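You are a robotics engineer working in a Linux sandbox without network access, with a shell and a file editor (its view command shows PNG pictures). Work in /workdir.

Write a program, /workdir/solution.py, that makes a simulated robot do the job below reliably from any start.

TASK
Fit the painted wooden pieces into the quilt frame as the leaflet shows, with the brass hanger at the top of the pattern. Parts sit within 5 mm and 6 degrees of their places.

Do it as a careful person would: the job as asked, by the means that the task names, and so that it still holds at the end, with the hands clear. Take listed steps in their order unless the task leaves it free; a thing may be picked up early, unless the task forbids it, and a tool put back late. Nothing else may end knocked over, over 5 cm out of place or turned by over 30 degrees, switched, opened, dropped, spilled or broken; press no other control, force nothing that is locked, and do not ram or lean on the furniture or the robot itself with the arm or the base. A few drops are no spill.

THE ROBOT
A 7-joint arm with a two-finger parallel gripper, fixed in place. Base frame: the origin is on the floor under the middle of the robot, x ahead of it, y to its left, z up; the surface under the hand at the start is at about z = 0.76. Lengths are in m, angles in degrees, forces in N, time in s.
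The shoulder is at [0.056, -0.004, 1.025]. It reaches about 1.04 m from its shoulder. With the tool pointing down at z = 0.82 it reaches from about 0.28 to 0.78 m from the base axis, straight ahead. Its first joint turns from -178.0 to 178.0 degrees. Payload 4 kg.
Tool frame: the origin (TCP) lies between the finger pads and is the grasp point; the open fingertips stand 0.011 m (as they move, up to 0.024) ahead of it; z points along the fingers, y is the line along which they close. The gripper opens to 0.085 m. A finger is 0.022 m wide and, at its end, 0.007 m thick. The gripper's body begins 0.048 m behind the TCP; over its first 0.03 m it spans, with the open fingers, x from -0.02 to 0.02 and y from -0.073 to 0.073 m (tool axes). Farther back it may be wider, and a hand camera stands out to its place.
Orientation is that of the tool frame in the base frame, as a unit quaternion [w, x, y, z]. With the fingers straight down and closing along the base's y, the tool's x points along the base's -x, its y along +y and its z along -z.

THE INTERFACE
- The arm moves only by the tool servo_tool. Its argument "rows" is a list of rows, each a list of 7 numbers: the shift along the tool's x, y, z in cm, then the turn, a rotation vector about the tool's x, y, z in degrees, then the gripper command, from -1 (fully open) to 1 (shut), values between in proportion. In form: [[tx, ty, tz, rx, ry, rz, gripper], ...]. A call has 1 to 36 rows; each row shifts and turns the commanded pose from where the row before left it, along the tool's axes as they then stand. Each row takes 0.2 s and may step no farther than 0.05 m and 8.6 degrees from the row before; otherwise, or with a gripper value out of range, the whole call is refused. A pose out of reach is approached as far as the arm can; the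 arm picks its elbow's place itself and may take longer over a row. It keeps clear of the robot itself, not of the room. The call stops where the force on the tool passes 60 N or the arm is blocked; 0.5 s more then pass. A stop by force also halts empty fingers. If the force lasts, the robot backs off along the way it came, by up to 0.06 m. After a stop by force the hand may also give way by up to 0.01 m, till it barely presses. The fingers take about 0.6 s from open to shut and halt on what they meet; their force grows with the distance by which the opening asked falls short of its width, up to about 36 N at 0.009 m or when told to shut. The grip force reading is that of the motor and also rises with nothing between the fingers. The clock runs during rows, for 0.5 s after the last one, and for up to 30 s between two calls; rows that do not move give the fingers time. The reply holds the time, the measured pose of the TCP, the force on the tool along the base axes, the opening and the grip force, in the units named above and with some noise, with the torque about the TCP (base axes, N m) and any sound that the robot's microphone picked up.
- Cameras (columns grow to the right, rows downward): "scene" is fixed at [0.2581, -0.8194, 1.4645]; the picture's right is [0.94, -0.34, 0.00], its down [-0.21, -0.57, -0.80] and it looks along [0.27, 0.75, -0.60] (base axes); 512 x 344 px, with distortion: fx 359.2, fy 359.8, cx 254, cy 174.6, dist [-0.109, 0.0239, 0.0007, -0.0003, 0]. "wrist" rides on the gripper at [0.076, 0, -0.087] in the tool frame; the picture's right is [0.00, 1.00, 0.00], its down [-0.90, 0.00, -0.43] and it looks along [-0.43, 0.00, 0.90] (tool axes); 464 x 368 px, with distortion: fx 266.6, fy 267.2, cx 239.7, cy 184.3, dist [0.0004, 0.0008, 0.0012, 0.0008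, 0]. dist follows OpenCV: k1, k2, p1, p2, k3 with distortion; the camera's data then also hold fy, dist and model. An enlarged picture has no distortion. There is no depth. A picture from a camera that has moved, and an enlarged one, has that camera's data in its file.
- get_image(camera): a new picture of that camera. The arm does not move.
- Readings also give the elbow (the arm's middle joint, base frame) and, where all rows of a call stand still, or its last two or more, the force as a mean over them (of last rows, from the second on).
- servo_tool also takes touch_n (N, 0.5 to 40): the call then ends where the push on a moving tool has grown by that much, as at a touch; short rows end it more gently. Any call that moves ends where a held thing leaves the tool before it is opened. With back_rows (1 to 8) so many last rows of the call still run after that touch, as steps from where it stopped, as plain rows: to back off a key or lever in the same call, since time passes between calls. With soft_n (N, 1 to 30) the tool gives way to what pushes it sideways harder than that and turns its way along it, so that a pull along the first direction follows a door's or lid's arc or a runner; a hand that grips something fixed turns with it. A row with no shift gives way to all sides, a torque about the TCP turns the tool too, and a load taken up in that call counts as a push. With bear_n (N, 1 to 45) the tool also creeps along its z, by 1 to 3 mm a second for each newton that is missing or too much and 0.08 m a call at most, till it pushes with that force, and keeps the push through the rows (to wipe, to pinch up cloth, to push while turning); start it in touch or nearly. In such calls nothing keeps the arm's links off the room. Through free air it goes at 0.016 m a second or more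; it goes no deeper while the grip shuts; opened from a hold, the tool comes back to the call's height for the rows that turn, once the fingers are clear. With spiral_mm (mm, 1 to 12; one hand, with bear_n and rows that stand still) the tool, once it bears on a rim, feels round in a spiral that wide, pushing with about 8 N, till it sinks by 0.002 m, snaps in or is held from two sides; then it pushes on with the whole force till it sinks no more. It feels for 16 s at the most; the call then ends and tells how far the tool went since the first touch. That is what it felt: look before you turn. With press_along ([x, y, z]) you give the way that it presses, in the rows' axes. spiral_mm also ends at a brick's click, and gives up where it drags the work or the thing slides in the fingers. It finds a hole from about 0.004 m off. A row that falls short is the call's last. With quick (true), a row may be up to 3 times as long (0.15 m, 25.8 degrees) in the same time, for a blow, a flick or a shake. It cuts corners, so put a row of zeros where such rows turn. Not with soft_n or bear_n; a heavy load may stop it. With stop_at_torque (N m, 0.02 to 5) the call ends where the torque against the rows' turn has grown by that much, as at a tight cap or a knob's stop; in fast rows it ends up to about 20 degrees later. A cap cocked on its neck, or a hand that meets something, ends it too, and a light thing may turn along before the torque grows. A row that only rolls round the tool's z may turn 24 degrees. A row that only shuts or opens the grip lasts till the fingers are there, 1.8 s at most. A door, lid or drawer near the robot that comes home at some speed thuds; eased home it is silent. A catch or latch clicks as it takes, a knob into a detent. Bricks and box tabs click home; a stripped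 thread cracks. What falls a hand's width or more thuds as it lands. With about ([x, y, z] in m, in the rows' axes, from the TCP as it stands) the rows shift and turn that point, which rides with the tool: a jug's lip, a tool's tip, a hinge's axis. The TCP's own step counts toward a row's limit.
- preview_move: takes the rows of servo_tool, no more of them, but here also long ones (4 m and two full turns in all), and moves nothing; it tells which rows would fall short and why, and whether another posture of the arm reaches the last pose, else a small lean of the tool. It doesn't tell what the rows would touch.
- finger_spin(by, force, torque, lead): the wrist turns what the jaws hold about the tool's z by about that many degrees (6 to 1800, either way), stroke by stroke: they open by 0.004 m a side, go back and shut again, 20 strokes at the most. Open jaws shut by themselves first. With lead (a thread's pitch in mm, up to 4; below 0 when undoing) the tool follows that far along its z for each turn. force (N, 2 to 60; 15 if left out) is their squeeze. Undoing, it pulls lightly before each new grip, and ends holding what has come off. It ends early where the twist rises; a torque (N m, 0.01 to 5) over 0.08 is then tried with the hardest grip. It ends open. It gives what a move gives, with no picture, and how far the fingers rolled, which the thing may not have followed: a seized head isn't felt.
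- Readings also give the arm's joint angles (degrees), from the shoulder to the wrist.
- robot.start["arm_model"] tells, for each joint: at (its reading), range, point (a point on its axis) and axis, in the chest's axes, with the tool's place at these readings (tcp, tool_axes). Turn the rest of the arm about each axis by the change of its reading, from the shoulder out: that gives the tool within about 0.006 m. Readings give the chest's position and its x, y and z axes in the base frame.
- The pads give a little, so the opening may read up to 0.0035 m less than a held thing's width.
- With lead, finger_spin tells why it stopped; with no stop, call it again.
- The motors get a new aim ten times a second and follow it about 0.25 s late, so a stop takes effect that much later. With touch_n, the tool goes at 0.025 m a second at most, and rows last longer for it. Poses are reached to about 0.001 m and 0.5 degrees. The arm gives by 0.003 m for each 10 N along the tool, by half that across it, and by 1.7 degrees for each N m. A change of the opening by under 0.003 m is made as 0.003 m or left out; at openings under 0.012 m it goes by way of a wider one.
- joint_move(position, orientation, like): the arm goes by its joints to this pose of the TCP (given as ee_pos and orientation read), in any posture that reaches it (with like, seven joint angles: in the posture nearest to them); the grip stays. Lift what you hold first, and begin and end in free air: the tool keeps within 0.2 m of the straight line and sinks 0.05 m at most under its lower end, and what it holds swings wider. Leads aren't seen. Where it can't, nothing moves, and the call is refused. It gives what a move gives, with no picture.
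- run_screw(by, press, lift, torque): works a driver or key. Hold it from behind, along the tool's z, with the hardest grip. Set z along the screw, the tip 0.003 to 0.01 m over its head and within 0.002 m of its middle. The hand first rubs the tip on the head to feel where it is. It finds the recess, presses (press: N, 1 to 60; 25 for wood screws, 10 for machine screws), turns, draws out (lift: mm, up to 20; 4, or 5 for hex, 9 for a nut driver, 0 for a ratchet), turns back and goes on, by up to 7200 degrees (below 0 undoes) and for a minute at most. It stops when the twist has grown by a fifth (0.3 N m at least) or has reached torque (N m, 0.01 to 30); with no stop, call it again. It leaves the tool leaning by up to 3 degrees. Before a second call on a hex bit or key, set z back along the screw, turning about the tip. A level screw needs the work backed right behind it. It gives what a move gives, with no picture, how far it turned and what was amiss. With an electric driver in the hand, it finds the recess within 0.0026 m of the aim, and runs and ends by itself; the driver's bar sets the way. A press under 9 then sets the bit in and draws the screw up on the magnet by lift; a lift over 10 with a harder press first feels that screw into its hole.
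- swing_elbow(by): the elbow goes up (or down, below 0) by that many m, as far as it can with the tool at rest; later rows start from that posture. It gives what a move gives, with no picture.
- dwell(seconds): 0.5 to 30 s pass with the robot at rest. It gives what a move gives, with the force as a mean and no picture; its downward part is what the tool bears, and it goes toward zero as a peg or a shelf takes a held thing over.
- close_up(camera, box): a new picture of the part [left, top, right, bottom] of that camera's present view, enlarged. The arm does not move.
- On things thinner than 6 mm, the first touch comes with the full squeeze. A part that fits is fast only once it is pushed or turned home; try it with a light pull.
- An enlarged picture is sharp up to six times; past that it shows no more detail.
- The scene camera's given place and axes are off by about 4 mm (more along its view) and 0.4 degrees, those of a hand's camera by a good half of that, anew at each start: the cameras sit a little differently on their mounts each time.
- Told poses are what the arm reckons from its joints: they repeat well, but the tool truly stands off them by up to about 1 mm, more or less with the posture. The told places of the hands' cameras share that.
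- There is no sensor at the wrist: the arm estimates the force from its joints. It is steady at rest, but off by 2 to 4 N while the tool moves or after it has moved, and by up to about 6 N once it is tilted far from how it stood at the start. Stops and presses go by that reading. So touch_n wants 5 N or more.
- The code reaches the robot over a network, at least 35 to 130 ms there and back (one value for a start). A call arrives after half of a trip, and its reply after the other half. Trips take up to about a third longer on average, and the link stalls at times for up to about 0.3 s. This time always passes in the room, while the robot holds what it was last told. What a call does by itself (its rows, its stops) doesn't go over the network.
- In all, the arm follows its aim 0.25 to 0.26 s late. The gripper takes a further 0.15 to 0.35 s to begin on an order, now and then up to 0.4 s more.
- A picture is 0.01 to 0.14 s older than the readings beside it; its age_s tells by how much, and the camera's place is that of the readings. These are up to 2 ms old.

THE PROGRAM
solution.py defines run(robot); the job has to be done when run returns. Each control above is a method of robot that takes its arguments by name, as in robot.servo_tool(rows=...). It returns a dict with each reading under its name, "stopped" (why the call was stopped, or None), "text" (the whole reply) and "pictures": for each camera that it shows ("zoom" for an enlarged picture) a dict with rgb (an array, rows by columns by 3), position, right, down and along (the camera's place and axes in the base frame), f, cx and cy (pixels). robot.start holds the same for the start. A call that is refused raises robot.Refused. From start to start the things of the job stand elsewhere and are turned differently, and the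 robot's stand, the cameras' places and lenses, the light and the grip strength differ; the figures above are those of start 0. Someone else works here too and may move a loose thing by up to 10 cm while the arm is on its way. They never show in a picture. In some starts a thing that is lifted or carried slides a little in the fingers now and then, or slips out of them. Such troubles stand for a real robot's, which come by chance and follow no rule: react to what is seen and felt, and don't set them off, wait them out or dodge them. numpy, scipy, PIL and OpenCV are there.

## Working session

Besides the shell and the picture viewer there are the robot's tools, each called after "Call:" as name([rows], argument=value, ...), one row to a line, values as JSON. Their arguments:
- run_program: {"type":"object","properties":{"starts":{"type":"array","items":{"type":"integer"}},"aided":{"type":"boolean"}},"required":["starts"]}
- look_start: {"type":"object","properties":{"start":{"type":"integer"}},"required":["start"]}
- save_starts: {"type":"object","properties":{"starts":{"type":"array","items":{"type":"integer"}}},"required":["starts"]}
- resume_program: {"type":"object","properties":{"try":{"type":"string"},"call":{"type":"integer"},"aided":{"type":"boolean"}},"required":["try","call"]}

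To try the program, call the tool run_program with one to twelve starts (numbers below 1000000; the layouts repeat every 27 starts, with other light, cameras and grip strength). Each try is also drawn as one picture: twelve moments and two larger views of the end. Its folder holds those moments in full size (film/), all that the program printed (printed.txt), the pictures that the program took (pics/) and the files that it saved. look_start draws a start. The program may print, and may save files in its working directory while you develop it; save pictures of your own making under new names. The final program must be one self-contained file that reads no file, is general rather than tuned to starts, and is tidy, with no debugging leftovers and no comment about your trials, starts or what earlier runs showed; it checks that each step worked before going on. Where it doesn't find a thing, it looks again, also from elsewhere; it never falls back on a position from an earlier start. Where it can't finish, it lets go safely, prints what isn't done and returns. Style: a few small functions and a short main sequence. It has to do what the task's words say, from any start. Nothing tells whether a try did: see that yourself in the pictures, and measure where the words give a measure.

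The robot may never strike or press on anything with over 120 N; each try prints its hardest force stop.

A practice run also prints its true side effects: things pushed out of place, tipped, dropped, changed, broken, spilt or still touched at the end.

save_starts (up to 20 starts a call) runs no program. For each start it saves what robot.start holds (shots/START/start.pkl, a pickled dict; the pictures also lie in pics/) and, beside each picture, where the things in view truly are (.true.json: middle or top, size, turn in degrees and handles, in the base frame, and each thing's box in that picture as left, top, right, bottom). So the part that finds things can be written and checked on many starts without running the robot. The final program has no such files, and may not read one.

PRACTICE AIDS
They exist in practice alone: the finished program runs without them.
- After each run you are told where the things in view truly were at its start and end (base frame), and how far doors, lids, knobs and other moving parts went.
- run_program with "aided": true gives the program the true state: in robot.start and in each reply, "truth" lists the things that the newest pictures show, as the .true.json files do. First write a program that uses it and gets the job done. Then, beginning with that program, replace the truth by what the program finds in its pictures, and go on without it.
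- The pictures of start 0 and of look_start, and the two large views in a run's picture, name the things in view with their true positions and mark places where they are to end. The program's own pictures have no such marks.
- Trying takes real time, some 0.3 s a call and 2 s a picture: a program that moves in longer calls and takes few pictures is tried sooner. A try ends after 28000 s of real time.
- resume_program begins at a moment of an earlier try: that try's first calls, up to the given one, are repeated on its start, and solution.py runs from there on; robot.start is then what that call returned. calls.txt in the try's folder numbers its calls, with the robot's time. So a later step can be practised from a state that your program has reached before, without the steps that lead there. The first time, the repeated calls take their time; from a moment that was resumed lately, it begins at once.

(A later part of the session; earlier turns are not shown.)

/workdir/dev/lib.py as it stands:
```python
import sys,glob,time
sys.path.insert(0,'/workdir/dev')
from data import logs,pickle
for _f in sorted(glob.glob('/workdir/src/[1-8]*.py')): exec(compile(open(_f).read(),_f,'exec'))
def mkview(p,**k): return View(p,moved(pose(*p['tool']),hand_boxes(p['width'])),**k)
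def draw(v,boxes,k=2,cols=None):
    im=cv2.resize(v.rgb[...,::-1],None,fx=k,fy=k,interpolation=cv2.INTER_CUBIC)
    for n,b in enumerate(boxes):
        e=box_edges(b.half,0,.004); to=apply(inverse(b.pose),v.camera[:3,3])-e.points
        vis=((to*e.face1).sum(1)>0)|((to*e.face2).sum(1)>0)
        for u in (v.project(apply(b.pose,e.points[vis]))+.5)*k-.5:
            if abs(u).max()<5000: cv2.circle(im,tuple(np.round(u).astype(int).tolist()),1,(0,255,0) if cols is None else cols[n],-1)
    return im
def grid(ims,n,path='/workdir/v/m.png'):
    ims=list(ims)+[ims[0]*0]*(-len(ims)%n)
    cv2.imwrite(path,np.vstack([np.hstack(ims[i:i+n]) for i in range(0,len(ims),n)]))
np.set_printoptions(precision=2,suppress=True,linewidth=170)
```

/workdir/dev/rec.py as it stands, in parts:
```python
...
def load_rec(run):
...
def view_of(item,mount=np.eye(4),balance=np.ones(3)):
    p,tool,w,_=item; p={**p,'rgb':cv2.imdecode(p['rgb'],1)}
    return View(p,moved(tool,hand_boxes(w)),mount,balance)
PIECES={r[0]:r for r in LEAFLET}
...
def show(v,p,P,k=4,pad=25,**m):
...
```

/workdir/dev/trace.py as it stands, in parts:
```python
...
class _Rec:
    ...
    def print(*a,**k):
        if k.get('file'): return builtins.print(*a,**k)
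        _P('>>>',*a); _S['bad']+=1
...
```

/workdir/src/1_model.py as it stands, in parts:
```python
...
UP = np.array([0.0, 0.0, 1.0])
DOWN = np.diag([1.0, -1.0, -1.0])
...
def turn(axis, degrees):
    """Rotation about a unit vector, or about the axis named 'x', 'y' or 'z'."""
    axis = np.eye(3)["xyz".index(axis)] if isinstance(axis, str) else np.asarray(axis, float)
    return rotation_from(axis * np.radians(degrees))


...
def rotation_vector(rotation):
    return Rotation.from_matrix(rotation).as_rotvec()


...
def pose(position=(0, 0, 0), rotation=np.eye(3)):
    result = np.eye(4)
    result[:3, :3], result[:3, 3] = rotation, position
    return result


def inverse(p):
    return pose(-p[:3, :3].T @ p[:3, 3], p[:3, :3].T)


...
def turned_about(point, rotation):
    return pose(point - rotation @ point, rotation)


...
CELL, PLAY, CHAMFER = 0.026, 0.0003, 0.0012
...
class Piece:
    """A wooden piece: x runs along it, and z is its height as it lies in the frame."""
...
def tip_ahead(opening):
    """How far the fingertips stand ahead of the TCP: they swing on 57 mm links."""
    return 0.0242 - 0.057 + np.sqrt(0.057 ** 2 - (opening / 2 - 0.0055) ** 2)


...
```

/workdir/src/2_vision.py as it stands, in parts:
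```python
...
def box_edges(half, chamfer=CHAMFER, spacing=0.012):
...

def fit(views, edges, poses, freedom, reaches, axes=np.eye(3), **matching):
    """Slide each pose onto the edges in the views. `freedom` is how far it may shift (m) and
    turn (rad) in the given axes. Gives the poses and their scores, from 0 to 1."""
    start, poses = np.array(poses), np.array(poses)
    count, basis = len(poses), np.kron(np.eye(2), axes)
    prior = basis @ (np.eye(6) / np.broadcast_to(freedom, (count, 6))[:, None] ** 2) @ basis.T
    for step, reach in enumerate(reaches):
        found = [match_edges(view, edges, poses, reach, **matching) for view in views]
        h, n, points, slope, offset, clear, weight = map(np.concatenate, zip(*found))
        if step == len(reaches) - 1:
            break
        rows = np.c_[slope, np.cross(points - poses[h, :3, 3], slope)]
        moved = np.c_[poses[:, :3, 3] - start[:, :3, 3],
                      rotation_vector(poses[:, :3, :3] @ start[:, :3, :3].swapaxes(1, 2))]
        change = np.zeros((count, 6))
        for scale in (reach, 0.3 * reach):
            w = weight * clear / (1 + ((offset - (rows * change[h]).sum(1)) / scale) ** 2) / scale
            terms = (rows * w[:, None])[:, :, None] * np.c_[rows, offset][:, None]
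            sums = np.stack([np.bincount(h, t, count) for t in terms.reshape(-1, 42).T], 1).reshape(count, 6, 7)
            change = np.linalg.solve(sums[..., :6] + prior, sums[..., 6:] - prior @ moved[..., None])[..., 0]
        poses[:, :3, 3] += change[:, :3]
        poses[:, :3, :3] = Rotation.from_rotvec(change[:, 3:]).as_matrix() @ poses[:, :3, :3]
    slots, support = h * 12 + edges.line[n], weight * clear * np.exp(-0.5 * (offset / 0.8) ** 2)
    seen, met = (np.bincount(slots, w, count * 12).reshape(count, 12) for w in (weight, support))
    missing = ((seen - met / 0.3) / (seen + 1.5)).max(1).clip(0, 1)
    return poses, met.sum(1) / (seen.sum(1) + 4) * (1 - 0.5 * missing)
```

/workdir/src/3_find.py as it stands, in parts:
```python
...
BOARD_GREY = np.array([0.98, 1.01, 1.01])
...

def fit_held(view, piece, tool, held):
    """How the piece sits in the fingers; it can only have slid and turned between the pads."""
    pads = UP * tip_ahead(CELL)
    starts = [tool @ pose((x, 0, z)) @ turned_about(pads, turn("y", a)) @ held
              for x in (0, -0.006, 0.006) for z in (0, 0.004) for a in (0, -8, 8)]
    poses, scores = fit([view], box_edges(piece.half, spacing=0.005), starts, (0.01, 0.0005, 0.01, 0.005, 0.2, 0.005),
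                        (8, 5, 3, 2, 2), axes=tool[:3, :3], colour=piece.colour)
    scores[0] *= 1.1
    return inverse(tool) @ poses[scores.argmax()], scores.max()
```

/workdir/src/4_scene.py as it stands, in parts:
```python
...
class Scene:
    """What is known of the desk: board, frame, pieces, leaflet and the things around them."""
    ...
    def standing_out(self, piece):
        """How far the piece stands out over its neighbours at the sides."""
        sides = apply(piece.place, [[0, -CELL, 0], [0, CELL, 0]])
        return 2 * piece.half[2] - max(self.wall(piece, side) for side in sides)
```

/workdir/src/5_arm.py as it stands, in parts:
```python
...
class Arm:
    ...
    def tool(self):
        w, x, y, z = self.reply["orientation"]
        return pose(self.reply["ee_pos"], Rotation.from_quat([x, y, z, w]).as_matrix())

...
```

```bash
cd /workdir; wc -l runs/015_start0/out.txt && head -130 runs/015_start0/out.txt | cut -c1-190
```

```text
174 runs/015_start0/out.txt
[ 19   30s]   balance [1.023, 1.002, 0.976] 
[ 25   43s]   mount [ 0.8  0.4 -0.9] [ 0.  0. -0.] 
[ 25   43s]   frame 0.60 moved [-0.1 -0.8] -0.03 
[ 25   43s]   leaflet [281.7 140.7 120.5] err [ 1.8  0.2 -0.5] 
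[ 25   43s]   search long teal strip 0.38 0.18 0.18 err[0.3 0.2 0.5] yaw0.4 tilt 0.0/0 
[ 25   43s]   unassigned/bad: [] (12.9s)
[ 29   62s]   refit long brown strip x2 0.55 err[ 0.7 -0.4 -0. ] yaw0.1 tilt 0.0/0 misfit 77.9 
[ 29   62s] PLAN long brown strip: seat w26 lean0 mis0 tw-36 
[ 34   69s]   approach corr [ 0.   0.1 -0. ] err[ 0.7 -0.3 -0. ] yaw0.2 tilt 0.0/0 j [30, 54, -2, 61, 2, 65, -37] 
[ 40   78s]   frame 0.77 moved [-0.3 -0.1] 0.05 
[ 40   78s]   held 0.76 change [0.1 0.  2.2] [ 0.  -0.2 -0.2] err[ 0.7 -0.4 -1.9] yaw-0.3 tilt 0.2/0 
[ 49   88s]   insert True [-0.2 -0.4 -0.4]F2 [ 1.3 -0.  -0.9]F3 [ 0.9 -0.2 -0.6]F4 [ 0.8 -0.3 -0. ]F3 [ 0.8  0.9 -0.4]F5 [ 0.7  0.9 -1.4]F3
[ 55   94s]   frame 0.71 moved [-0.1 -0. ] -0.02 
[ 55   94s]   refit long brown strip x1 0.22 err[ 3.  -0.3 -0. ] yaw0.2 tilt 0.0/0 misfit 2.2 
[ 55   94s]   HOME long brown strip True at_home 0.18 paint 0.97 err[ 0.8  0.1 -0. ] yaw0.2 tilt 0.0/0 
[ 60  101s]   refit short brown strip x2 0.58 err[-0.6 -0.1 -0. ] yaw0.2 tilt 0.0/0 misfit 99.0 
[ 60  101s] PLAN short brown strip: lay w26 lean12 mis12 tw-74 -> lean0 left0 
[ 65  110s]   approach corr [-0. -0. -0.] err[-0.6 -0.1 -0. ] yaw0.0 tilt 0.0/0 j [-14, 52, 14, 66, -19, 52, -63] 
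[ 74  126s]    STOP stopped in row 5: the force on the tool changed by as much as was asked; the commanded pose now lies on the ro [1.2, -0.9, 0.0]
[ 83  136s]   refit short brown strip x2 0.72 err[ 0.4 -0.6 -0. ] yaw0.4 tilt 0.0/0 misfit 99.0 
[ 83  136s] PLAN short brown strip: seat w26 lean0 mis0 tw-1 
[ 88  141s]   approach corr [ 0.  -0.1 -0. ] err[ 0.4 -0.6 -0. ] yaw0.3 tilt 0.0/0 j [-7, 44, -5, 83, 4, 54, -4] 
[ 94  151s]   frame 0.70 moved [0.1 0.3] 0.08 
[ 94  151s]   held 0.61 change [ 3.7 -0.2  1.5] [ 0.  -1.6 -0. ] err[ 0.9  3.2 -0.7] yaw0.4 tilt 1.7/0 BAD 
[101  160s]   insert False [0.1 0.4 0.3]F2 [ 0.3 -0.1 -0. ]F3 [ 0.2 -0.1 -0.4]F3 [ 1.9  0.4 -2.6]F5 [-0.3 -0.1 -0.5]F2
[104  163s]   frame 0.69 moved [ 0.  -0.1] 0.03 
[104  163s]   held 0.67 change [-0.1 -0.  -0.7] [ 0.  -2.9 -0. ] err[ 0.6  3.2 -0.6] yaw0.3 tilt 4.5/3 BAD 
[111  172s]   insert False [ 0.  -0.6  0.2]F1 [ 0.1 -0.6  0.4]F2 [ 0.  -0.4 -0.4]F2 [ 1.2 -0.4 -2.6]F3 [ 0.1  0.5 -0.2]F1
[114  175s]   frame 0.70 moved [0.1 0. ] 0.02 
[114  175s]   held 0.58 change [-4.7  0.1  1.1] [ 0.  -1.4 -0.1] err[ 0.6 -0.9 -1.3] yaw0.3 tilt 6.0/6 
[123  186s]   insert True [ 0.3  0.5 -0.1]F2 [-1.2  0.6 -0. ]F6 [-1.   0.6 -0.7]F6 [-0.9  0.8 -0.7]F5 [-0.8  1.5 -0.4]F4 [-0.4  1.1 -1.7]F5
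[129  192s]   frame 0.79 moved [-0.2  0.2] -0.13 
[129  192s]   refit short brown strip x1 0.18 err[0.7 0.4 6.8] yaw0.2 tilt 6.0/0 BAD misfit 14.1 
[129  192s]   HOME short brown strip True at_home 0.12 paint 0.97 err[ 0.1 -0.9 -0. ] yaw0.1 tilt 0.0/0 
[134  199s]   refit long cream strip x2 0.78 err[ 0.7  0.2 -0. ] yaw0.0 tilt 0.0/0 misfit 99.0 
[134  199s] PLAN long cream strip: seat w26 lean0 mis0 tw-36 
[139  206s]   approach corr [ 0.2 -0.3  0. ] err[ 0.9 -0.  -0. ] yaw0.1 tilt 0.0/0 j [29, 71, -7, 22, 7, 87, -37] 
[145  215s]   frame 0.75 moved [-0.1  0.3] -0.09 
[145  215s]   held 0.92 change [ 0.5 -0.1 -0.2] [-0.   0.4 -0.1] err[ 0.9 -0.2  0. ] yaw0.2 tilt 0.3/0 
[154  226s]   insert True [-0.3 -0.1 -0.1]F2 [ 0.3 -0.1 -0.8]F4 [ 0.4 -0.2 -0.9]F5 [ 0.6 -0.3 -0.7]F3 [ 0.1 -0.5 -0.7]F4 [ 0.2 -0.6 -3. ]F4
[160  232s]   frame 0.69 moved [-0.3 -0.1] 0.02 
[160  232s]   refit long cream strip x1 0.72 err[1.1 1.2 4.1] yaw-0.6 tilt 3.5/0 BAD misfit 7.6 
[160  232s]   HOME long cream strip True at_home 0.56 paint 0.98 err[ 1.2 -0.6 -0. ] yaw0.1 tilt 0.0/0 
[165  239s]   refit short cream strip x2 0.87 err[ 0.1 -0.3 -0. ] yaw0.1 tilt 0.0/0 misfit 99.0 
[165  239s] PLAN short cream strip: seat w26 lean0 mis0 tw-69 
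[170  246s]   approach corr [-0.1  0.   0. ] err[ 0.  -0.2 -0. ] yaw0.2 tilt 0.0/0 j [-20, 49, 12, 72, -10, 60, -62] 
[176  259s]   frame 0.77 moved [ 0.1 -0.2] 0.07 
[176  259s]   held 0.88 change [ 0.7  0.1 -0.1] [ 0.  -0.   0.1] err[ 0.5 -0.3 -0.1] yaw-0.1 tilt 0.1/0 
[185  270s]   insert True [-0.3  0.1 -0.1]F3 [ 0.5  0.3 -0.3]F2 [ 0.4  0.4 -1.5]F3 [ 0.2 -0.2 -0.5]F3 [ 0.  -0.3 -0.4]F3 [-0.1 -0.3 -3.2]F6
[191  276s]   frame 0.76 moved [ 0.1 -0. ] -0.06 
[191  276s]   refit short cream strip x1 0.51 err[ 0.2 -0.5 -0. ] yaw0.1 tilt 0.0/0 misfit 1.2 
[191  276s]   HOME short cream strip True at_home 0.55 paint 0.98 err[ 0.2  0.6 -0. ] yaw0.1 tilt 0.0/0 
[196  285s]   refit long blue strip x2 0.75 err[-0.4 -0.5  0.5] yaw0.1 tilt 0.0/0 misfit 99.0 
[196  285s] PLAN long blue strip: seat w26 lean0 mis0 tw-76 
[201  293s]   approach corr [-0.1  0.  -0. ] err[-0.5 -0.5  0.5] yaw0.1 tilt 0.0/0 j [-15, 53, 10, 60, -8, 67, -71] 
[207  303s]   frame 0.78 moved [-0. -0.] 0.06 
[207  303s]   held 0.60 change [ 1.1 -0.1  1. ] [ 0.  -1.3  0. ] err[ 0.9 -0.6 -0. ] yaw-0.2 tilt 1.2/0 
[216  314s]   insert True [-0.   0.1  0.1]F2 [ 0.6  0.1 -0.2]F5 [0.7 0.1 0.2]F3 [ 0.6 -0.4 -0.6]F4 [ 0.4  0.5 -0.2]F4 [ 0.6  0.5 -2.9]F6
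[222  320s]   frame 0.70 moved [-0.1  0.1] -0.13 
[222  320s]   refit long blue strip x1 0.33 err[-0.2 -0.6  3.5] yaw0.8 tilt 3.5/0 BAD misfit 6.4 
[222  320s]   HOME long blue strip False at_home 0.24 paint 0.97 err[ 0.6 -0.1  0.5] yaw0.0 tilt 0.0/0 
[227  326s]   refit long blue strip x2 0.54 err[-0.1 -0.1  0.5] yaw-0.4 tilt 0.0/0 misfit 1.0 
[227  326s]   refit long blue strip x2 0.54 err[-0.1 -0.1  0.5] yaw-0.4 tilt 0.0/0 misfit 1.0 
[227  326s]   HOME long blue strip True at_home 0.45 paint 0.99 err[ 0.6 -0.1  0.5] yaw0.0 tilt 0.0/0 
[231  333s]   refit short blue strip x2 0.60 err[-0.1 -0.8 -0.1] yaw-0.2 tilt 90.0/90 misfit 99.0 
[231  333s] PLAN short blue strip: lay w21 lean0 mis0 tw-61 -> lean55 left35 
[236  340s]   approach corr [-0.1 -0.1 -0. ] err[-0.2 -0.9 -0.1] yaw-0.2 tilt 90.0/90 j [-37, 31, -1, 109, 1, 40, -62] 
[253  368s]   refit short blue strip x2 0.75 err[-0.5 -0.9 -0.4] yaw0.5 tilt 90.0/90 misfit 99.0 
[253  368s] PLAN short blue strip: lay w21 lean0 mis0 tw34 -> lean55 left35 
[258  375s]   approach corr [ 0.2 -0.1  0.1] err[-0.5 -0.9 -0.3] yaw0.4 tilt 89.8/90 j [-23, 54, -27, 64, 23, 67, 19] 
[275  400s]   refit short blue strip x2 0.74 err[-0.2  0.1 -0.5] yaw0.1 tilt 89.9/90 misfit 99.0 
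[275  400s] PLAN short blue strip: lay w21 lean0 mis0 tw34 -> lean55 left35 
[280  406s]   approach corr [0.1 0.1 0.1] err[-0.2  0.  -0.4] yaw-0.0 tilt 89.9/90 j [-23, 54, -29, 64, 25, 68, 20] 
[297  431s]   refit short blue strip x2 0.72 err[ 0.2 -0.4 -0.3] yaw-0.2 tilt 89.9/90 misfit 99.0 
[297  431s] PLAN short blue strip: lay w21 lean0 mis0 tw35 -> lean55 left35 
[302  438s]   approach corr [ 0.2 -0.   0. ] err[ 0.2 -0.5 -0.3] yaw-0.3 tilt 89.8/90 j [-24, 55, -31, 64, 27, 68, 19] 
[319  462s]   refit short blue strip x2 0.75 err[ 0.1 -0.9 -0.7] yaw-0.3 tilt 89.8/90 misfit 99.0 
[319  462s] PLAN short blue strip: lay w21 lean0 mis0 tw35 -> lean55 left35 
[324  468s]   approach corr [-0.  -0.1  0.2] err[ 0.  -1.  -0.5] yaw-0.4 tilt 89.7/90 j [-25, 55, -33, 64, 29, 68, 18] 
[341  493s]   refit short blue strip x2 0.75 err[ 0.1 -0.3 -0.8] yaw-0.2 tilt 89.9/90 misfit 99.0 
[341  493s] PLAN short blue strip: lay w21 lean0 mis0 tw35 -> lean55 left35 
[346  500s]   approach corr [ 0.  -0.3  0.3] err[-0.  -0.4 -0.5] yaw-0.3 tilt 89.6/90 j [-26, 55, -35, 65, 30, 68, 17] 
[363  524s]   refit short blue strip x2 0.72 err[ 0.4 -0.9 -0.3] yaw0.4 tilt 90.0/90 misfit 99.0 
[363  524s] PLAN short blue strip: lay w21 lean0 mis0 tw35 -> lean55 left35 
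[368  531s]   approach corr [-0.1 -0.1  0.2] err[ 0.2 -0.9 -0.1] yaw0.4 tilt 89.9/90 j [-26, 55, -36, 65, 31, 68, 16] 
[385  555s]   refit short blue strip x2 0.76 err[ 0.  -0.7 -0.4] yaw-0.0 tilt 90.0/90 misfit 99.0 
[385  555s] PLAN short blue strip: lay w21 lean0 mis0 tw34 -> lean55 left35 
[390  562s]   approach corr [ 0.3 -0.2 -0. ] err[ 0.1 -0.8 -0.4] yaw-0.1 tilt 89.6/90 j [-27, 56, -37, 64, 32, 70, 15] 
[407  586s]   refit short blue strip x2 0.75 err[ 0.   0.1 -0.8] yaw0.3 tilt 89.9/90 misfit 99.0 
[407  586s] PLAN short blue strip: lay w21 lean0 mis0 tw35 -> lean55 left35 
[412  592s]   approach corr [ 0.1 -0.2  0.2] err[-0.   0.  -0.6] yaw0.2 tilt 89.8/90 j [-28, 57, -41, 65, 35, 70, 14] 
[429  617s]   refit short blue strip x2 0.77 err[ 0.3 -0.8 -0.5] yaw0.3 tilt 89.8/90 misfit 99.0 
[429  617s] PLAN short blue strip: lay w21 lean0 mis0 tw35 -> lean55 left35 
[434  624s]   approach corr [0.  0.2 0. ] err[ 0.3 -0.8 -0.4] yaw0.2 tilt 89.9/90 j [-29, 57, -42, 65, 37, 70, 13] 
[451  648s]   refit short blue strip x2 0.75 err[-0.1 -0.2 -0.9] yaw-0.2 tilt 89.9/90 misfit 99.0 
[451  648s] PLAN short blue strip: lay w21 lean0 mis0 tw34 -> lean55 left35 
[456  655s]   approach corr [0.3 0.1 0.1] err[-0.1 -0.2 -0.8] yaw-0.2 tilt 89.8/90 j [-29, 58, -44, 63, 39, 72, 11] 
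[473  680s]   refit short blue strip x2 0.80 err[ 0.1 -1.   0.5] yaw0.3 tilt 0.0/0 misfit 99.0 
[473  680s] PLAN short blue strip: seat w26 lean0 mis0 tw33 
[478  687s]   approach corr [ 0.1  0.1 -0.2] err[ 0.1 -0.9  0.3] yaw0.3 tilt 0.2/0 j [-29, 58, -47, 67, 41, 71, 7] 
[484  696s]   frame 0.77 moved [-0.3 -0.4] 0.12 
[484  696s]   held 0.48 change [ 1.  -0.2 -0. ] [-0.  -0.5 -0.1] err[ 0.4  0.5 -0.5] yaw0.2 tilt 0.5/1 
[493  707s]   insert True [ 0.2  0.1 -0.2]F2 [ 0.1 -0.1  0.1]F4 [ 0.1 -0.2 -0.4]F5 [-0.5  0.1 -0.1]F1 [-0.4  0.4 -0.3]F5 [-0.2  0.4 -2.8]F6
[499  713s]   frame 0.78 moved [0.2 0.3] 0.02 
[499  713s]   refit short blue strip x1 0.34 err[-0.  -0.9  0.5] yaw-0.0 tilt 0.0/0 misfit 1.0 
[499  713s]   HOME short blue strip True at_home 0.29 paint 0.96 err[ 0.4 -0.1  0.5] yaw0.2 tilt 0.0/0 
[504  723s]   refit long orange strip x2 0.82 err[-0.7 -0.   0.7] yaw0.5 tilt 0.1/0 misfit 99.0 
[504  723s]   refit short orange strip x2 0.42 err[ -18.4 -197.3    1.1] yaw-35.4 tilt 0.3/0 BAD misfit 99.0 
[504  723s] PLAN long orange strip: seat w26 lean0 mis0 tw-87 
[509  731s]   approach corr [ 0.1  0.1 -0.1] err[-0.7  0.   0.6] yaw0.5 tilt 0.1/0 j [-50, 44, -11, 82, 9, 55, -94] 
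[515  742s]   frame 0.76 moved [-0.1 -0.1] -0.09 
[515  742s]   held 0.57 change [1.  0.  0.5] [-0.  -0.9  0. ] err[ 0.9 -1.1 -0.2] yaw-0.1 tilt 1.2/0 
[524  754s]   insert True [ 0.3  0.5 -0.2]F2 [ 1.1  0.3 -0.8]F4 [ 1.4  0.2 -0.6]F4 [ 1.  -0.4 -0.6]F5 [ 0.8 -2.  -0.2]F6 [ 0.9 -1.9 -3. ]F5
[530  760s]   frame 0.70 moved [-0.3 -0.1] -0.03 
[530  760s]   refit long orange strip x1 0.41 err[ 0.9 -0.7  0.5] yaw-0.0 tilt 0.0/0 misfit 0.7 
[530  760s]   HOME long orange strip True at_home 0.40 paint 0.97 err[ 1.  -1.3  0.5] yaw0.0 tilt 0.0/0 
[535  766s]   refit short orange strip x2 0.74 err[ 0.4 -0.5  0.5] yaw0.1 tilt 0.0/0 misfit 99.0 
[535  766s] PLAN short orange strip: seat w26 lean0 mis0 tw-73 
[540  774s]   approach corr [ 0. -0. -0.] err[ 0.5 -0.5  0.5] yaw0.1 tilt 0.0/0 j [-33, 35, -17, 101, 13, 46, -85] 
[546  786s]   frame 0.78 moved [-0.1  0. ] 0.09 
[546  786s]   held 0.81 change [-0.5 -0.1  1.5] [-0.  -1.2 -0. ] err[ 0.5 -0.9 -1. ] yaw-0.3 tilt 1.5/0 
[555  798s]   insert True [ 0.1  0.6 -0.2]F1 [0.4 0.5 0.4]F2 [ 0.8 -0.1 -0. ]F2 [0.6 0.  0.5]F1 [ 0.7 -0.4  0.9]F2 [ 0.6 -0.3 -1.9]F3
[561  804s]   frame 0.75 moved [ 0.6 -0.1] 0.06 
[561  804s]   refit short orange strip x1 0.35 err[ 0.2 -1.8  0.5] yaw0.0 tilt 0.0/0 misfit 1.6 
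[561  804s]   HOME short orange strip True at_home 0.33 paint 0.97 err[ 0.5 -0.3  0.5] yaw0.2 tilt 0.0/0 
[566  813s]   refit long teal strip x2 0.63 err[-0.2 -0.1  0.5] yaw0.4 tilt 0.0/0 misfit 99.0 
[566  813s] PLAN long teal strip: seat w26 lean0 mis0 tw-60 
[571  821s]   approach corr [-0. -0. -0.] err[-0.2 -0.1  0.5] yaw0.3 tilt 0.0/0 j [-36, 62, -21, 44, 18, 77, -68] 
[577  831s]   frame 0.75 moved [-0.2  0.1] -0.16 
[577  831s]   held 0.66 change [ 0.1  0.2 -0.5] [ 0.   1.1 -0. ] err[ 0.2 -0.5  0.7] yaw-0.0 tilt 1.2/1 
```

```bash
cd /workdir
tail -44 runs/015_start0/out.txt | cut -c1-170; cat > /tmp/a.py <<'E'
import sys; sys.path.insert(0,'/workdir/dev')
from rec import *
start,rec,P=load_rec('015')
I=[94,207,222,561]+list(P)[-3:-1]
ims=[cv2.resize(view_of(P[i]).rgb[...,::-1],None,fx=1.3,fy=1.3,interpolation=cv2.INTER_CUBIC) for i in I]
grid(ims,3)
E
python3 /tmp/a.py
```

```text
[586  843s]   insert True [ 0.7  0.6 -0.5]F2 [ 1.   0.6 -0.1]F4 [ 0.9  0.7 -1.1]F3 [ 0.5  0.1 -1. ]F1 [ 1.3  1.2 -0.8]F4 [ 1.   1.  -3.6]F5
[592  849s]   frame 0.73 moved [-0.3  0.2] 0.07 
[592  849s]   refit long teal strip x1 0.56 err[ 0.3 -0.7  1. ] yaw-0.1 tilt 1.6/0 misfit 1.9 
[592  849s]   HOME long teal strip True at_home 0.50 paint 0.97 err[ 0.8 -0.8  0.5] yaw0.1 tilt 0.0/0 
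[597  856s]   refit short teal strip x2 0.47 err[ 0.7 -0.1  0.5] yaw-0.5 tilt 0.0/0 misfit 99.0 
[597  856s] PLAN short teal strip: seat w26 lean0 mis0 tw57 
[602  863s]   approach corr [-0.   0.1  0. ] err[0.6 0.  0.5] yaw-0.3 tilt 0.0/0 j [18, 61, -62, 77, 54, 73, 21] 
[608  872s]   frame 0.76 moved [ 0.2 -0. ] 0.06 
[608  872s]   held 0.30 change [-0.2  0.   1.4] [0.  2.3 0. ] err[-0.1 -1.1 -0.6] yaw0.0 tilt 2.3/0 
[617  885s]   insert True [ 0.4 -0.2 -0.2]F1 [-0.2 -0.3  0.1]F3 [-0.2 -0.3 -0.6]F3 [-0.7  0.3 -0.2]F4 [-0.7  0.7 -0.1]F5 [-0.8  0.8 -2.9]F7
[623  891s]   frame 0.77 moved [ 0.  -0.1] 0.02 
[623  891s]   refit short teal strip x1 0.64 err[-0.5 -1.5 -1. ] yaw1.1 tilt 0.5/0 misfit 1.8 
[623  891s]   HOME short teal strip True at_home 0.55 paint 0.94 err[-0.3 -1.4  0.5] yaw0.2 tilt 0.0/0 
[628  899s]   refit long yellow strip x2 0.70 err[-0.4 -0.1  0.7] yaw0.3 tilt 0.4/0 misfit 99.0 
[628  899s] PLAN long yellow strip: seat w26 lean0 mis0 tw-19 
[633  906s]   approach corr [ 0.4  0.1 -0.1] err[-0.3 -0.   0.7] yaw0.5 tilt 0.3/0 j [-38, 46, -37, 86, 30, 59, -43] 
[639  915s]   frame 0.74 moved [-0.1 -0. ] -0.06 
[639  915s]   held 0.81 change [0.  0.1 0.6] [0.  2.2 0. ] err[ 0.2 -1.  -0. ] yaw-0.0 tilt 2.1/0 
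[648  927s]   insert True [0.2 0.2 0.1]F2 [ 0.5 -0.1  0.5]F5 [0.6 0.  0. ]F4 [ 0.6 -0.1 -0.2]F3 [ 0.3 -0.1 -0.3]F4 [ 0.  -0.1 -3.1]F8
[654  934s]   frame 0.78 moved [-0.  -0.1] 0.06 
[654  934s]   refit long yellow strip x1 0.51 err[ 0.5 -0.9  0.5] yaw0.9 tilt 0.0/0 misfit 1.0 
[654  934s]   HOME long yellow strip True at_home 0.48 paint 0.97 err[ 1.2 -0.8  0.5] yaw0.2 tilt 0.0/0 
[659  940s]   refit short yellow strip x2 0.61 err[ 0.3 -0.5  0.5] yaw-0.6 tilt 0.0/0 misfit 99.0 
[659  940s] PLAN short yellow strip: seat w26 lean6 mis0 tw-31 
[664  947s]   approach corr [ 0.  -0.3 -0. ] err[ 0.3 -0.7  0.5] yaw-0.2 tilt 0.0/0 j [20, 72, -39, 22, 40, 85, -39] 
[670  957s]   frame 0.72 moved [0.3 0.2] -0.08 
[670  957s]   held 0.79 change [-1.3  0.   3.4] [ 0.   2.6 -0. ] err[ 0.  -1.7 -3.5] yaw0.1 tilt 3.2/6 BAD 
[679  969s]   insert True [-0.7  0.3 -0.8]F1 [-0.6  0.3 -0.9]F1 [-0.5  0.5 -0.6]F2 [-0.3 -0.  -0.1]F3 [-0.1 -0.2  0.4]F1 [-0.3 -0.2 -0.4]F2
[685  975s]   frame 0.74 moved [-0.3 -0.1] 0.02 
[685  975s]   refit short yellow strip x1 0.42 err[-0.5 -0.   0.5] yaw-1.5 tilt 0.0/0 misfit 1.4 
[685  975s]   HOME short yellow strip True at_home 0.37 paint 0.96 err[-0.6 -1.   0.5] yaw0.1 tilt 0.0/0 
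[691  985s]   refit red center block x2 0.70 err[-0.7 -0.8 -0.2] yaw44.1 tilt 90.0/90 misfit 99.0 
[691  985s] PLAN red center block: lay w26 lean45 mis30 tw-47 -> lean45 left0 (2.1s)
[697  996s]   approach corr [-0.1  0.  -0.2] err[-0.7 -0.8 -0.3] yaw-7.4 tilt 89.7/90 j [-16, 57, 8, 78, 66, 30, -106] 
[714 1025s]   refit red center block x2 0.66 err[-0.5 -0.4 -0.1] yaw0.6 tilt 0.4/0 misfit 99.0 
[714 1025s] PLAN red center block: seat w26 lean0 mis0 tw8 
[719 1031s]   approach corr [-0.4  0.2  0.1] err[-0.7 -0.4 -0. ] yaw0.5 tilt 0.0/0 j [-51, 57, -43, 62, 37, 73, -13] 
[725 1042s]   frame 0.73 moved [0.2 0. ] 0.01 
[725 1042s]   held 0.72 change [-1.3 -0.   3.9] [ 0.   1.7 -0. ] err[-1.8 -0.1 -3.2] yaw0.2 tilt 1.9/0 BAD 
[734 1053s]   insert True [-0.2  0.1  0.2]F2 [ 0.6  0.1 -0.3]F3 [ 0.6  0.1 -0.8]F3 [ 0.6  0.  -0. ]F1 [ 0.7  0.2 -0.2]F1 [ 0.2  0.3 -0.3]F1
[739 1058s]   frame 0.73 moved [-0.4 -0. ] -0.04 
[739 1058s]   refit red center block x1 0.44 err[0.7 0.1 1.3] yaw0.7 tilt 4.6/0 misfit 3.1 
[739 1058s]   HOME red center block True at_home 0.39 paint 0.98 err[ 0.4  0.2 -0. ] yaw0.1 tilt 0.0/0 
[742 1062s] >>> All pieces are in place.
```

View /workdir/v/m.png

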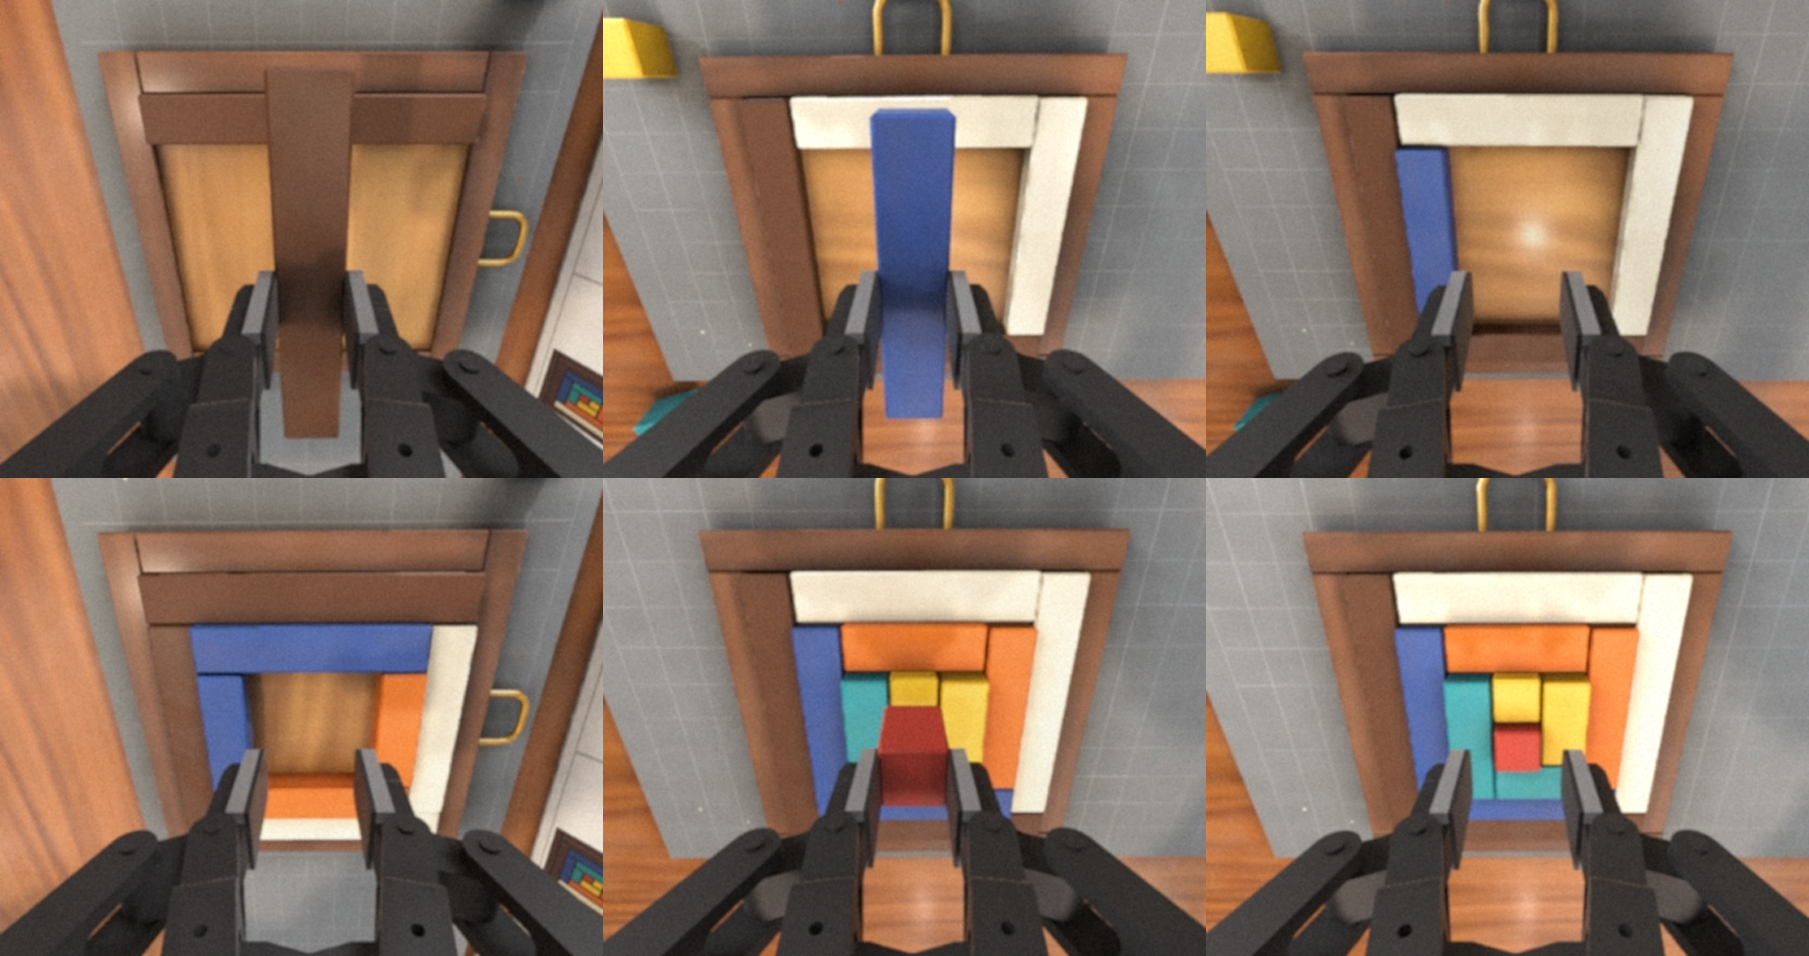

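```bash
cd /workdir && python3 - <<'E'
p='src/3_find.py'; s=open(p).read()
old=s[s.index('def fit_held('):]
new='''def fit_held(view, piece, tool, held, trust):
    """How the piece sits in the fingers. It counts as slid only if that fits `trust` times better."""
    pads = UP * tip_ahead(CELL)
    starts = [tool @ pose((x, 0, z)) @ turned_about(pads, turn("y", a)) @ held
              for x in (0, -0.006, 0.006) for z in (0, 0.004) for a in (0, -8, 8)]
    firm, loose = (0.0002, 0.0003, 0.0001, 0.002, 0.002, 0.005), (0.003, 0.0003, 0.0005, 0.002, 0.05, 0.005)
    poses, scores = fit([view], box_edges(piece.half, spacing=0.005), starts[:1] + starts,
                        [firm] + [loose] * len(starts), (8, 5, 3, 2, 2), axes=tool[:3, :3], colour=piece.colour,
                        blur=1.6)
    best = np.argmax(scores * np.r_[trust, np.ones(len(starts))])
    return inverse(tool) @ poses[best], scores[best]


'''
s=s.replace(old,new)
open(p,'w').write(s)
p='src/2_vision.py'; s=open(p).read()
s=s.replace("def fit(views, edges, poses, freedom, reaches, axes=np.eye(3), **matching):","def fit(views, edges, poses, freedom, reaches, axes=np.eye(3), blur=0.8, **matching):")
s=s.replace("(offset / 0.8) ** 2","(offset / blur) ** 2")
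open(p,'w').write(s)
E
cat > /tmp/a.py <<'E'
import sys; sys.path.insert(0,'/workdir/dev')
from rec import *
import re
start,rec,P=load_rec('015')
mount=pose([.0008,.0004,-.0009]); bal=np.array([1.023,1.002,.976])/BOARD_GREY
name=None
for l in open('/workdir/runs/015_start0/out.txt'):
    if 'PLAN' in l: name=l.split('PLAN ')[1].split(':')[0]
    if '  held' in l:
        i=int(l[1:4]); p=Piece(*PIECES[name]); v=view_of(P[i],mount,bal); tool=P[i][1]; t=P[i][3][name]
        sc=Scene(np.eye(4)); q=[x for x in sc.pieces if x.name==name][0]
        d=sc.standing_out(q)-.0006
        held=pose([0,0,tip_ahead(.0257)-d+p.half[2]],DOWN)
        if name=='short yellow strip': continue
        out=[]
        for trust in (100,1e-3):
            h,s=fit_held(v,p,tool,held,trust); out.append(f"{s:.2f} {(h-held)[[0,2],3]*1e3} {np.degrees(rotation_vector(h[:3,:3]@DOWN))[1]:.1f}")
        print(name,t['tilt'],*out,sep=' | ')
E
python3 /tmp/a.py
```

```text
long brown strip | 0 | 0.69 [-0.    0.02] -0.0 | 0.70 [-0.42  0.33] 0.5
short brown strip | 0 | 0.42 [-0.01  0.03] 0.0 | 0.65 [3.22 0.26] -0.8
short brown strip | 3 | 0.28 [-0.08  0.01] -0.0 | 0.67 [3.15 0.21] -4.3
short brown strip | 6 | 0.22 [-0.02 -0.  ] -0.0 | 0.58 [-1.42  0.26] -6.7
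long cream strip | 0 | 0.84 [0.22 0.01] 0.0 | 0.84 [ 0.31 -0.2 ] 0.3
short cream strip | 0 | 0.79 [0.33 0.03] 0.0 | 0.83 [ 0.78 -0.09] 0.2
long blue strip | 0 | 0.69 [ 0.04 -0.  ] -0.0 | 0.69 [ 0.   -0.03] 0.0
short blue strip | 1 | 0.47 [0.15 0.01] 0.0 | 0.62 [1.   3.59] -6.0
long orange strip | 0 | 0.69 [ 0.05 -0.01] -0.0 | 0.71 [-0.01 -0.01] -0.9
short orange strip | 0 | 0.76 [-0.22 -0.03] -0.0 | 0.78 [-0.57  0.42] -1.2
long teal strip | 1 | 0.61 [0.12 0.01] 0.0 | 0.65 [ 0.56 -0.31] 0.7
short teal strip | 0 | 0.30 [0.1  0.03] 0.0 | 0.32 [ 0.26 -0.06] 3.4
long yellow strip | 0 | 0.73 [0.07 0.03] 0.0 | 0.79 [-0.16  0.17] 2.1
red center block | 180 | 0.50 [0.13 0.02] 0.0 | 0.68 [-1.57  3.89] 1.9
```

```bash
cd /workdir && cat > /tmp/a.py <<'E'
import sys; sys.path.insert(0,'/workdir/dev')
from rec import *
start,rec,P=load_rec('015')
mount=pose([.0008,.0004,-.0009]); bal=np.array([1.023,1.002,.976])/BOARD_GREY
ims=[]
for i,name in ((484,'short blue strip'),(608,'short teal strip'),(725,'red center block')):
    p=Piece(*PIECES[name]); v=view_of(P[i],mount,bal); tool=P[i][1]
    sc=Scene(np.eye(4)); q=[x for x in sc.pieces if x.name==name][0]
    held=pose([0,0,tip_ahead(.0257)-sc.standing_out(q)+.0006+p.half[2]],DOWN); print(name)
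    ims.append(show(v,p,tool@held,pad=15))
grid(ims,3)
E
python3 /tmp/a.py
```

```text
short blue strip
   line 1 w 3.8 clear 0.78 off -0.92
   line 3 w 3.8 clear 0.74 off 0.68
   line 5 w 4.0 clear 0.97 off 2.32
   line 6 w 4.0 clear 0.96 off -0.18
   line 7 w 1.6 clear 0.17 off 1.49
   line 10 w 1.9 clear 0.38 off -0.55
   line 11 w 1.9 clear 0.13 off 0.75
short teal strip
   line 1 w 1.0 clear 0.89 off -0.26
   line 3 w 1.0 clear 0.89 off -0.03
   line 5 w 4.0 clear 0.15 off -0.02
   line 6 w 4.0 clear 0.98 off -1.13
   line 7 w 1.6 clear 0.57 off -1.89
   line 10 w 3.3 clear 0.24 off 0.02
   line 11 w 3.3 clear 0.42 off 0.28
red center block
   line 5 w 4.0 clear 0.83 off 1.01
   line 6 w 4.0 clear 0.91 off -2.16
   line 7 w 1.6 clear 0.68 off -0.16
   line 10 w 2.7 clear 0.32 off -0.37
   line 11 w 2.8 clear 0.96 off -0.01
```

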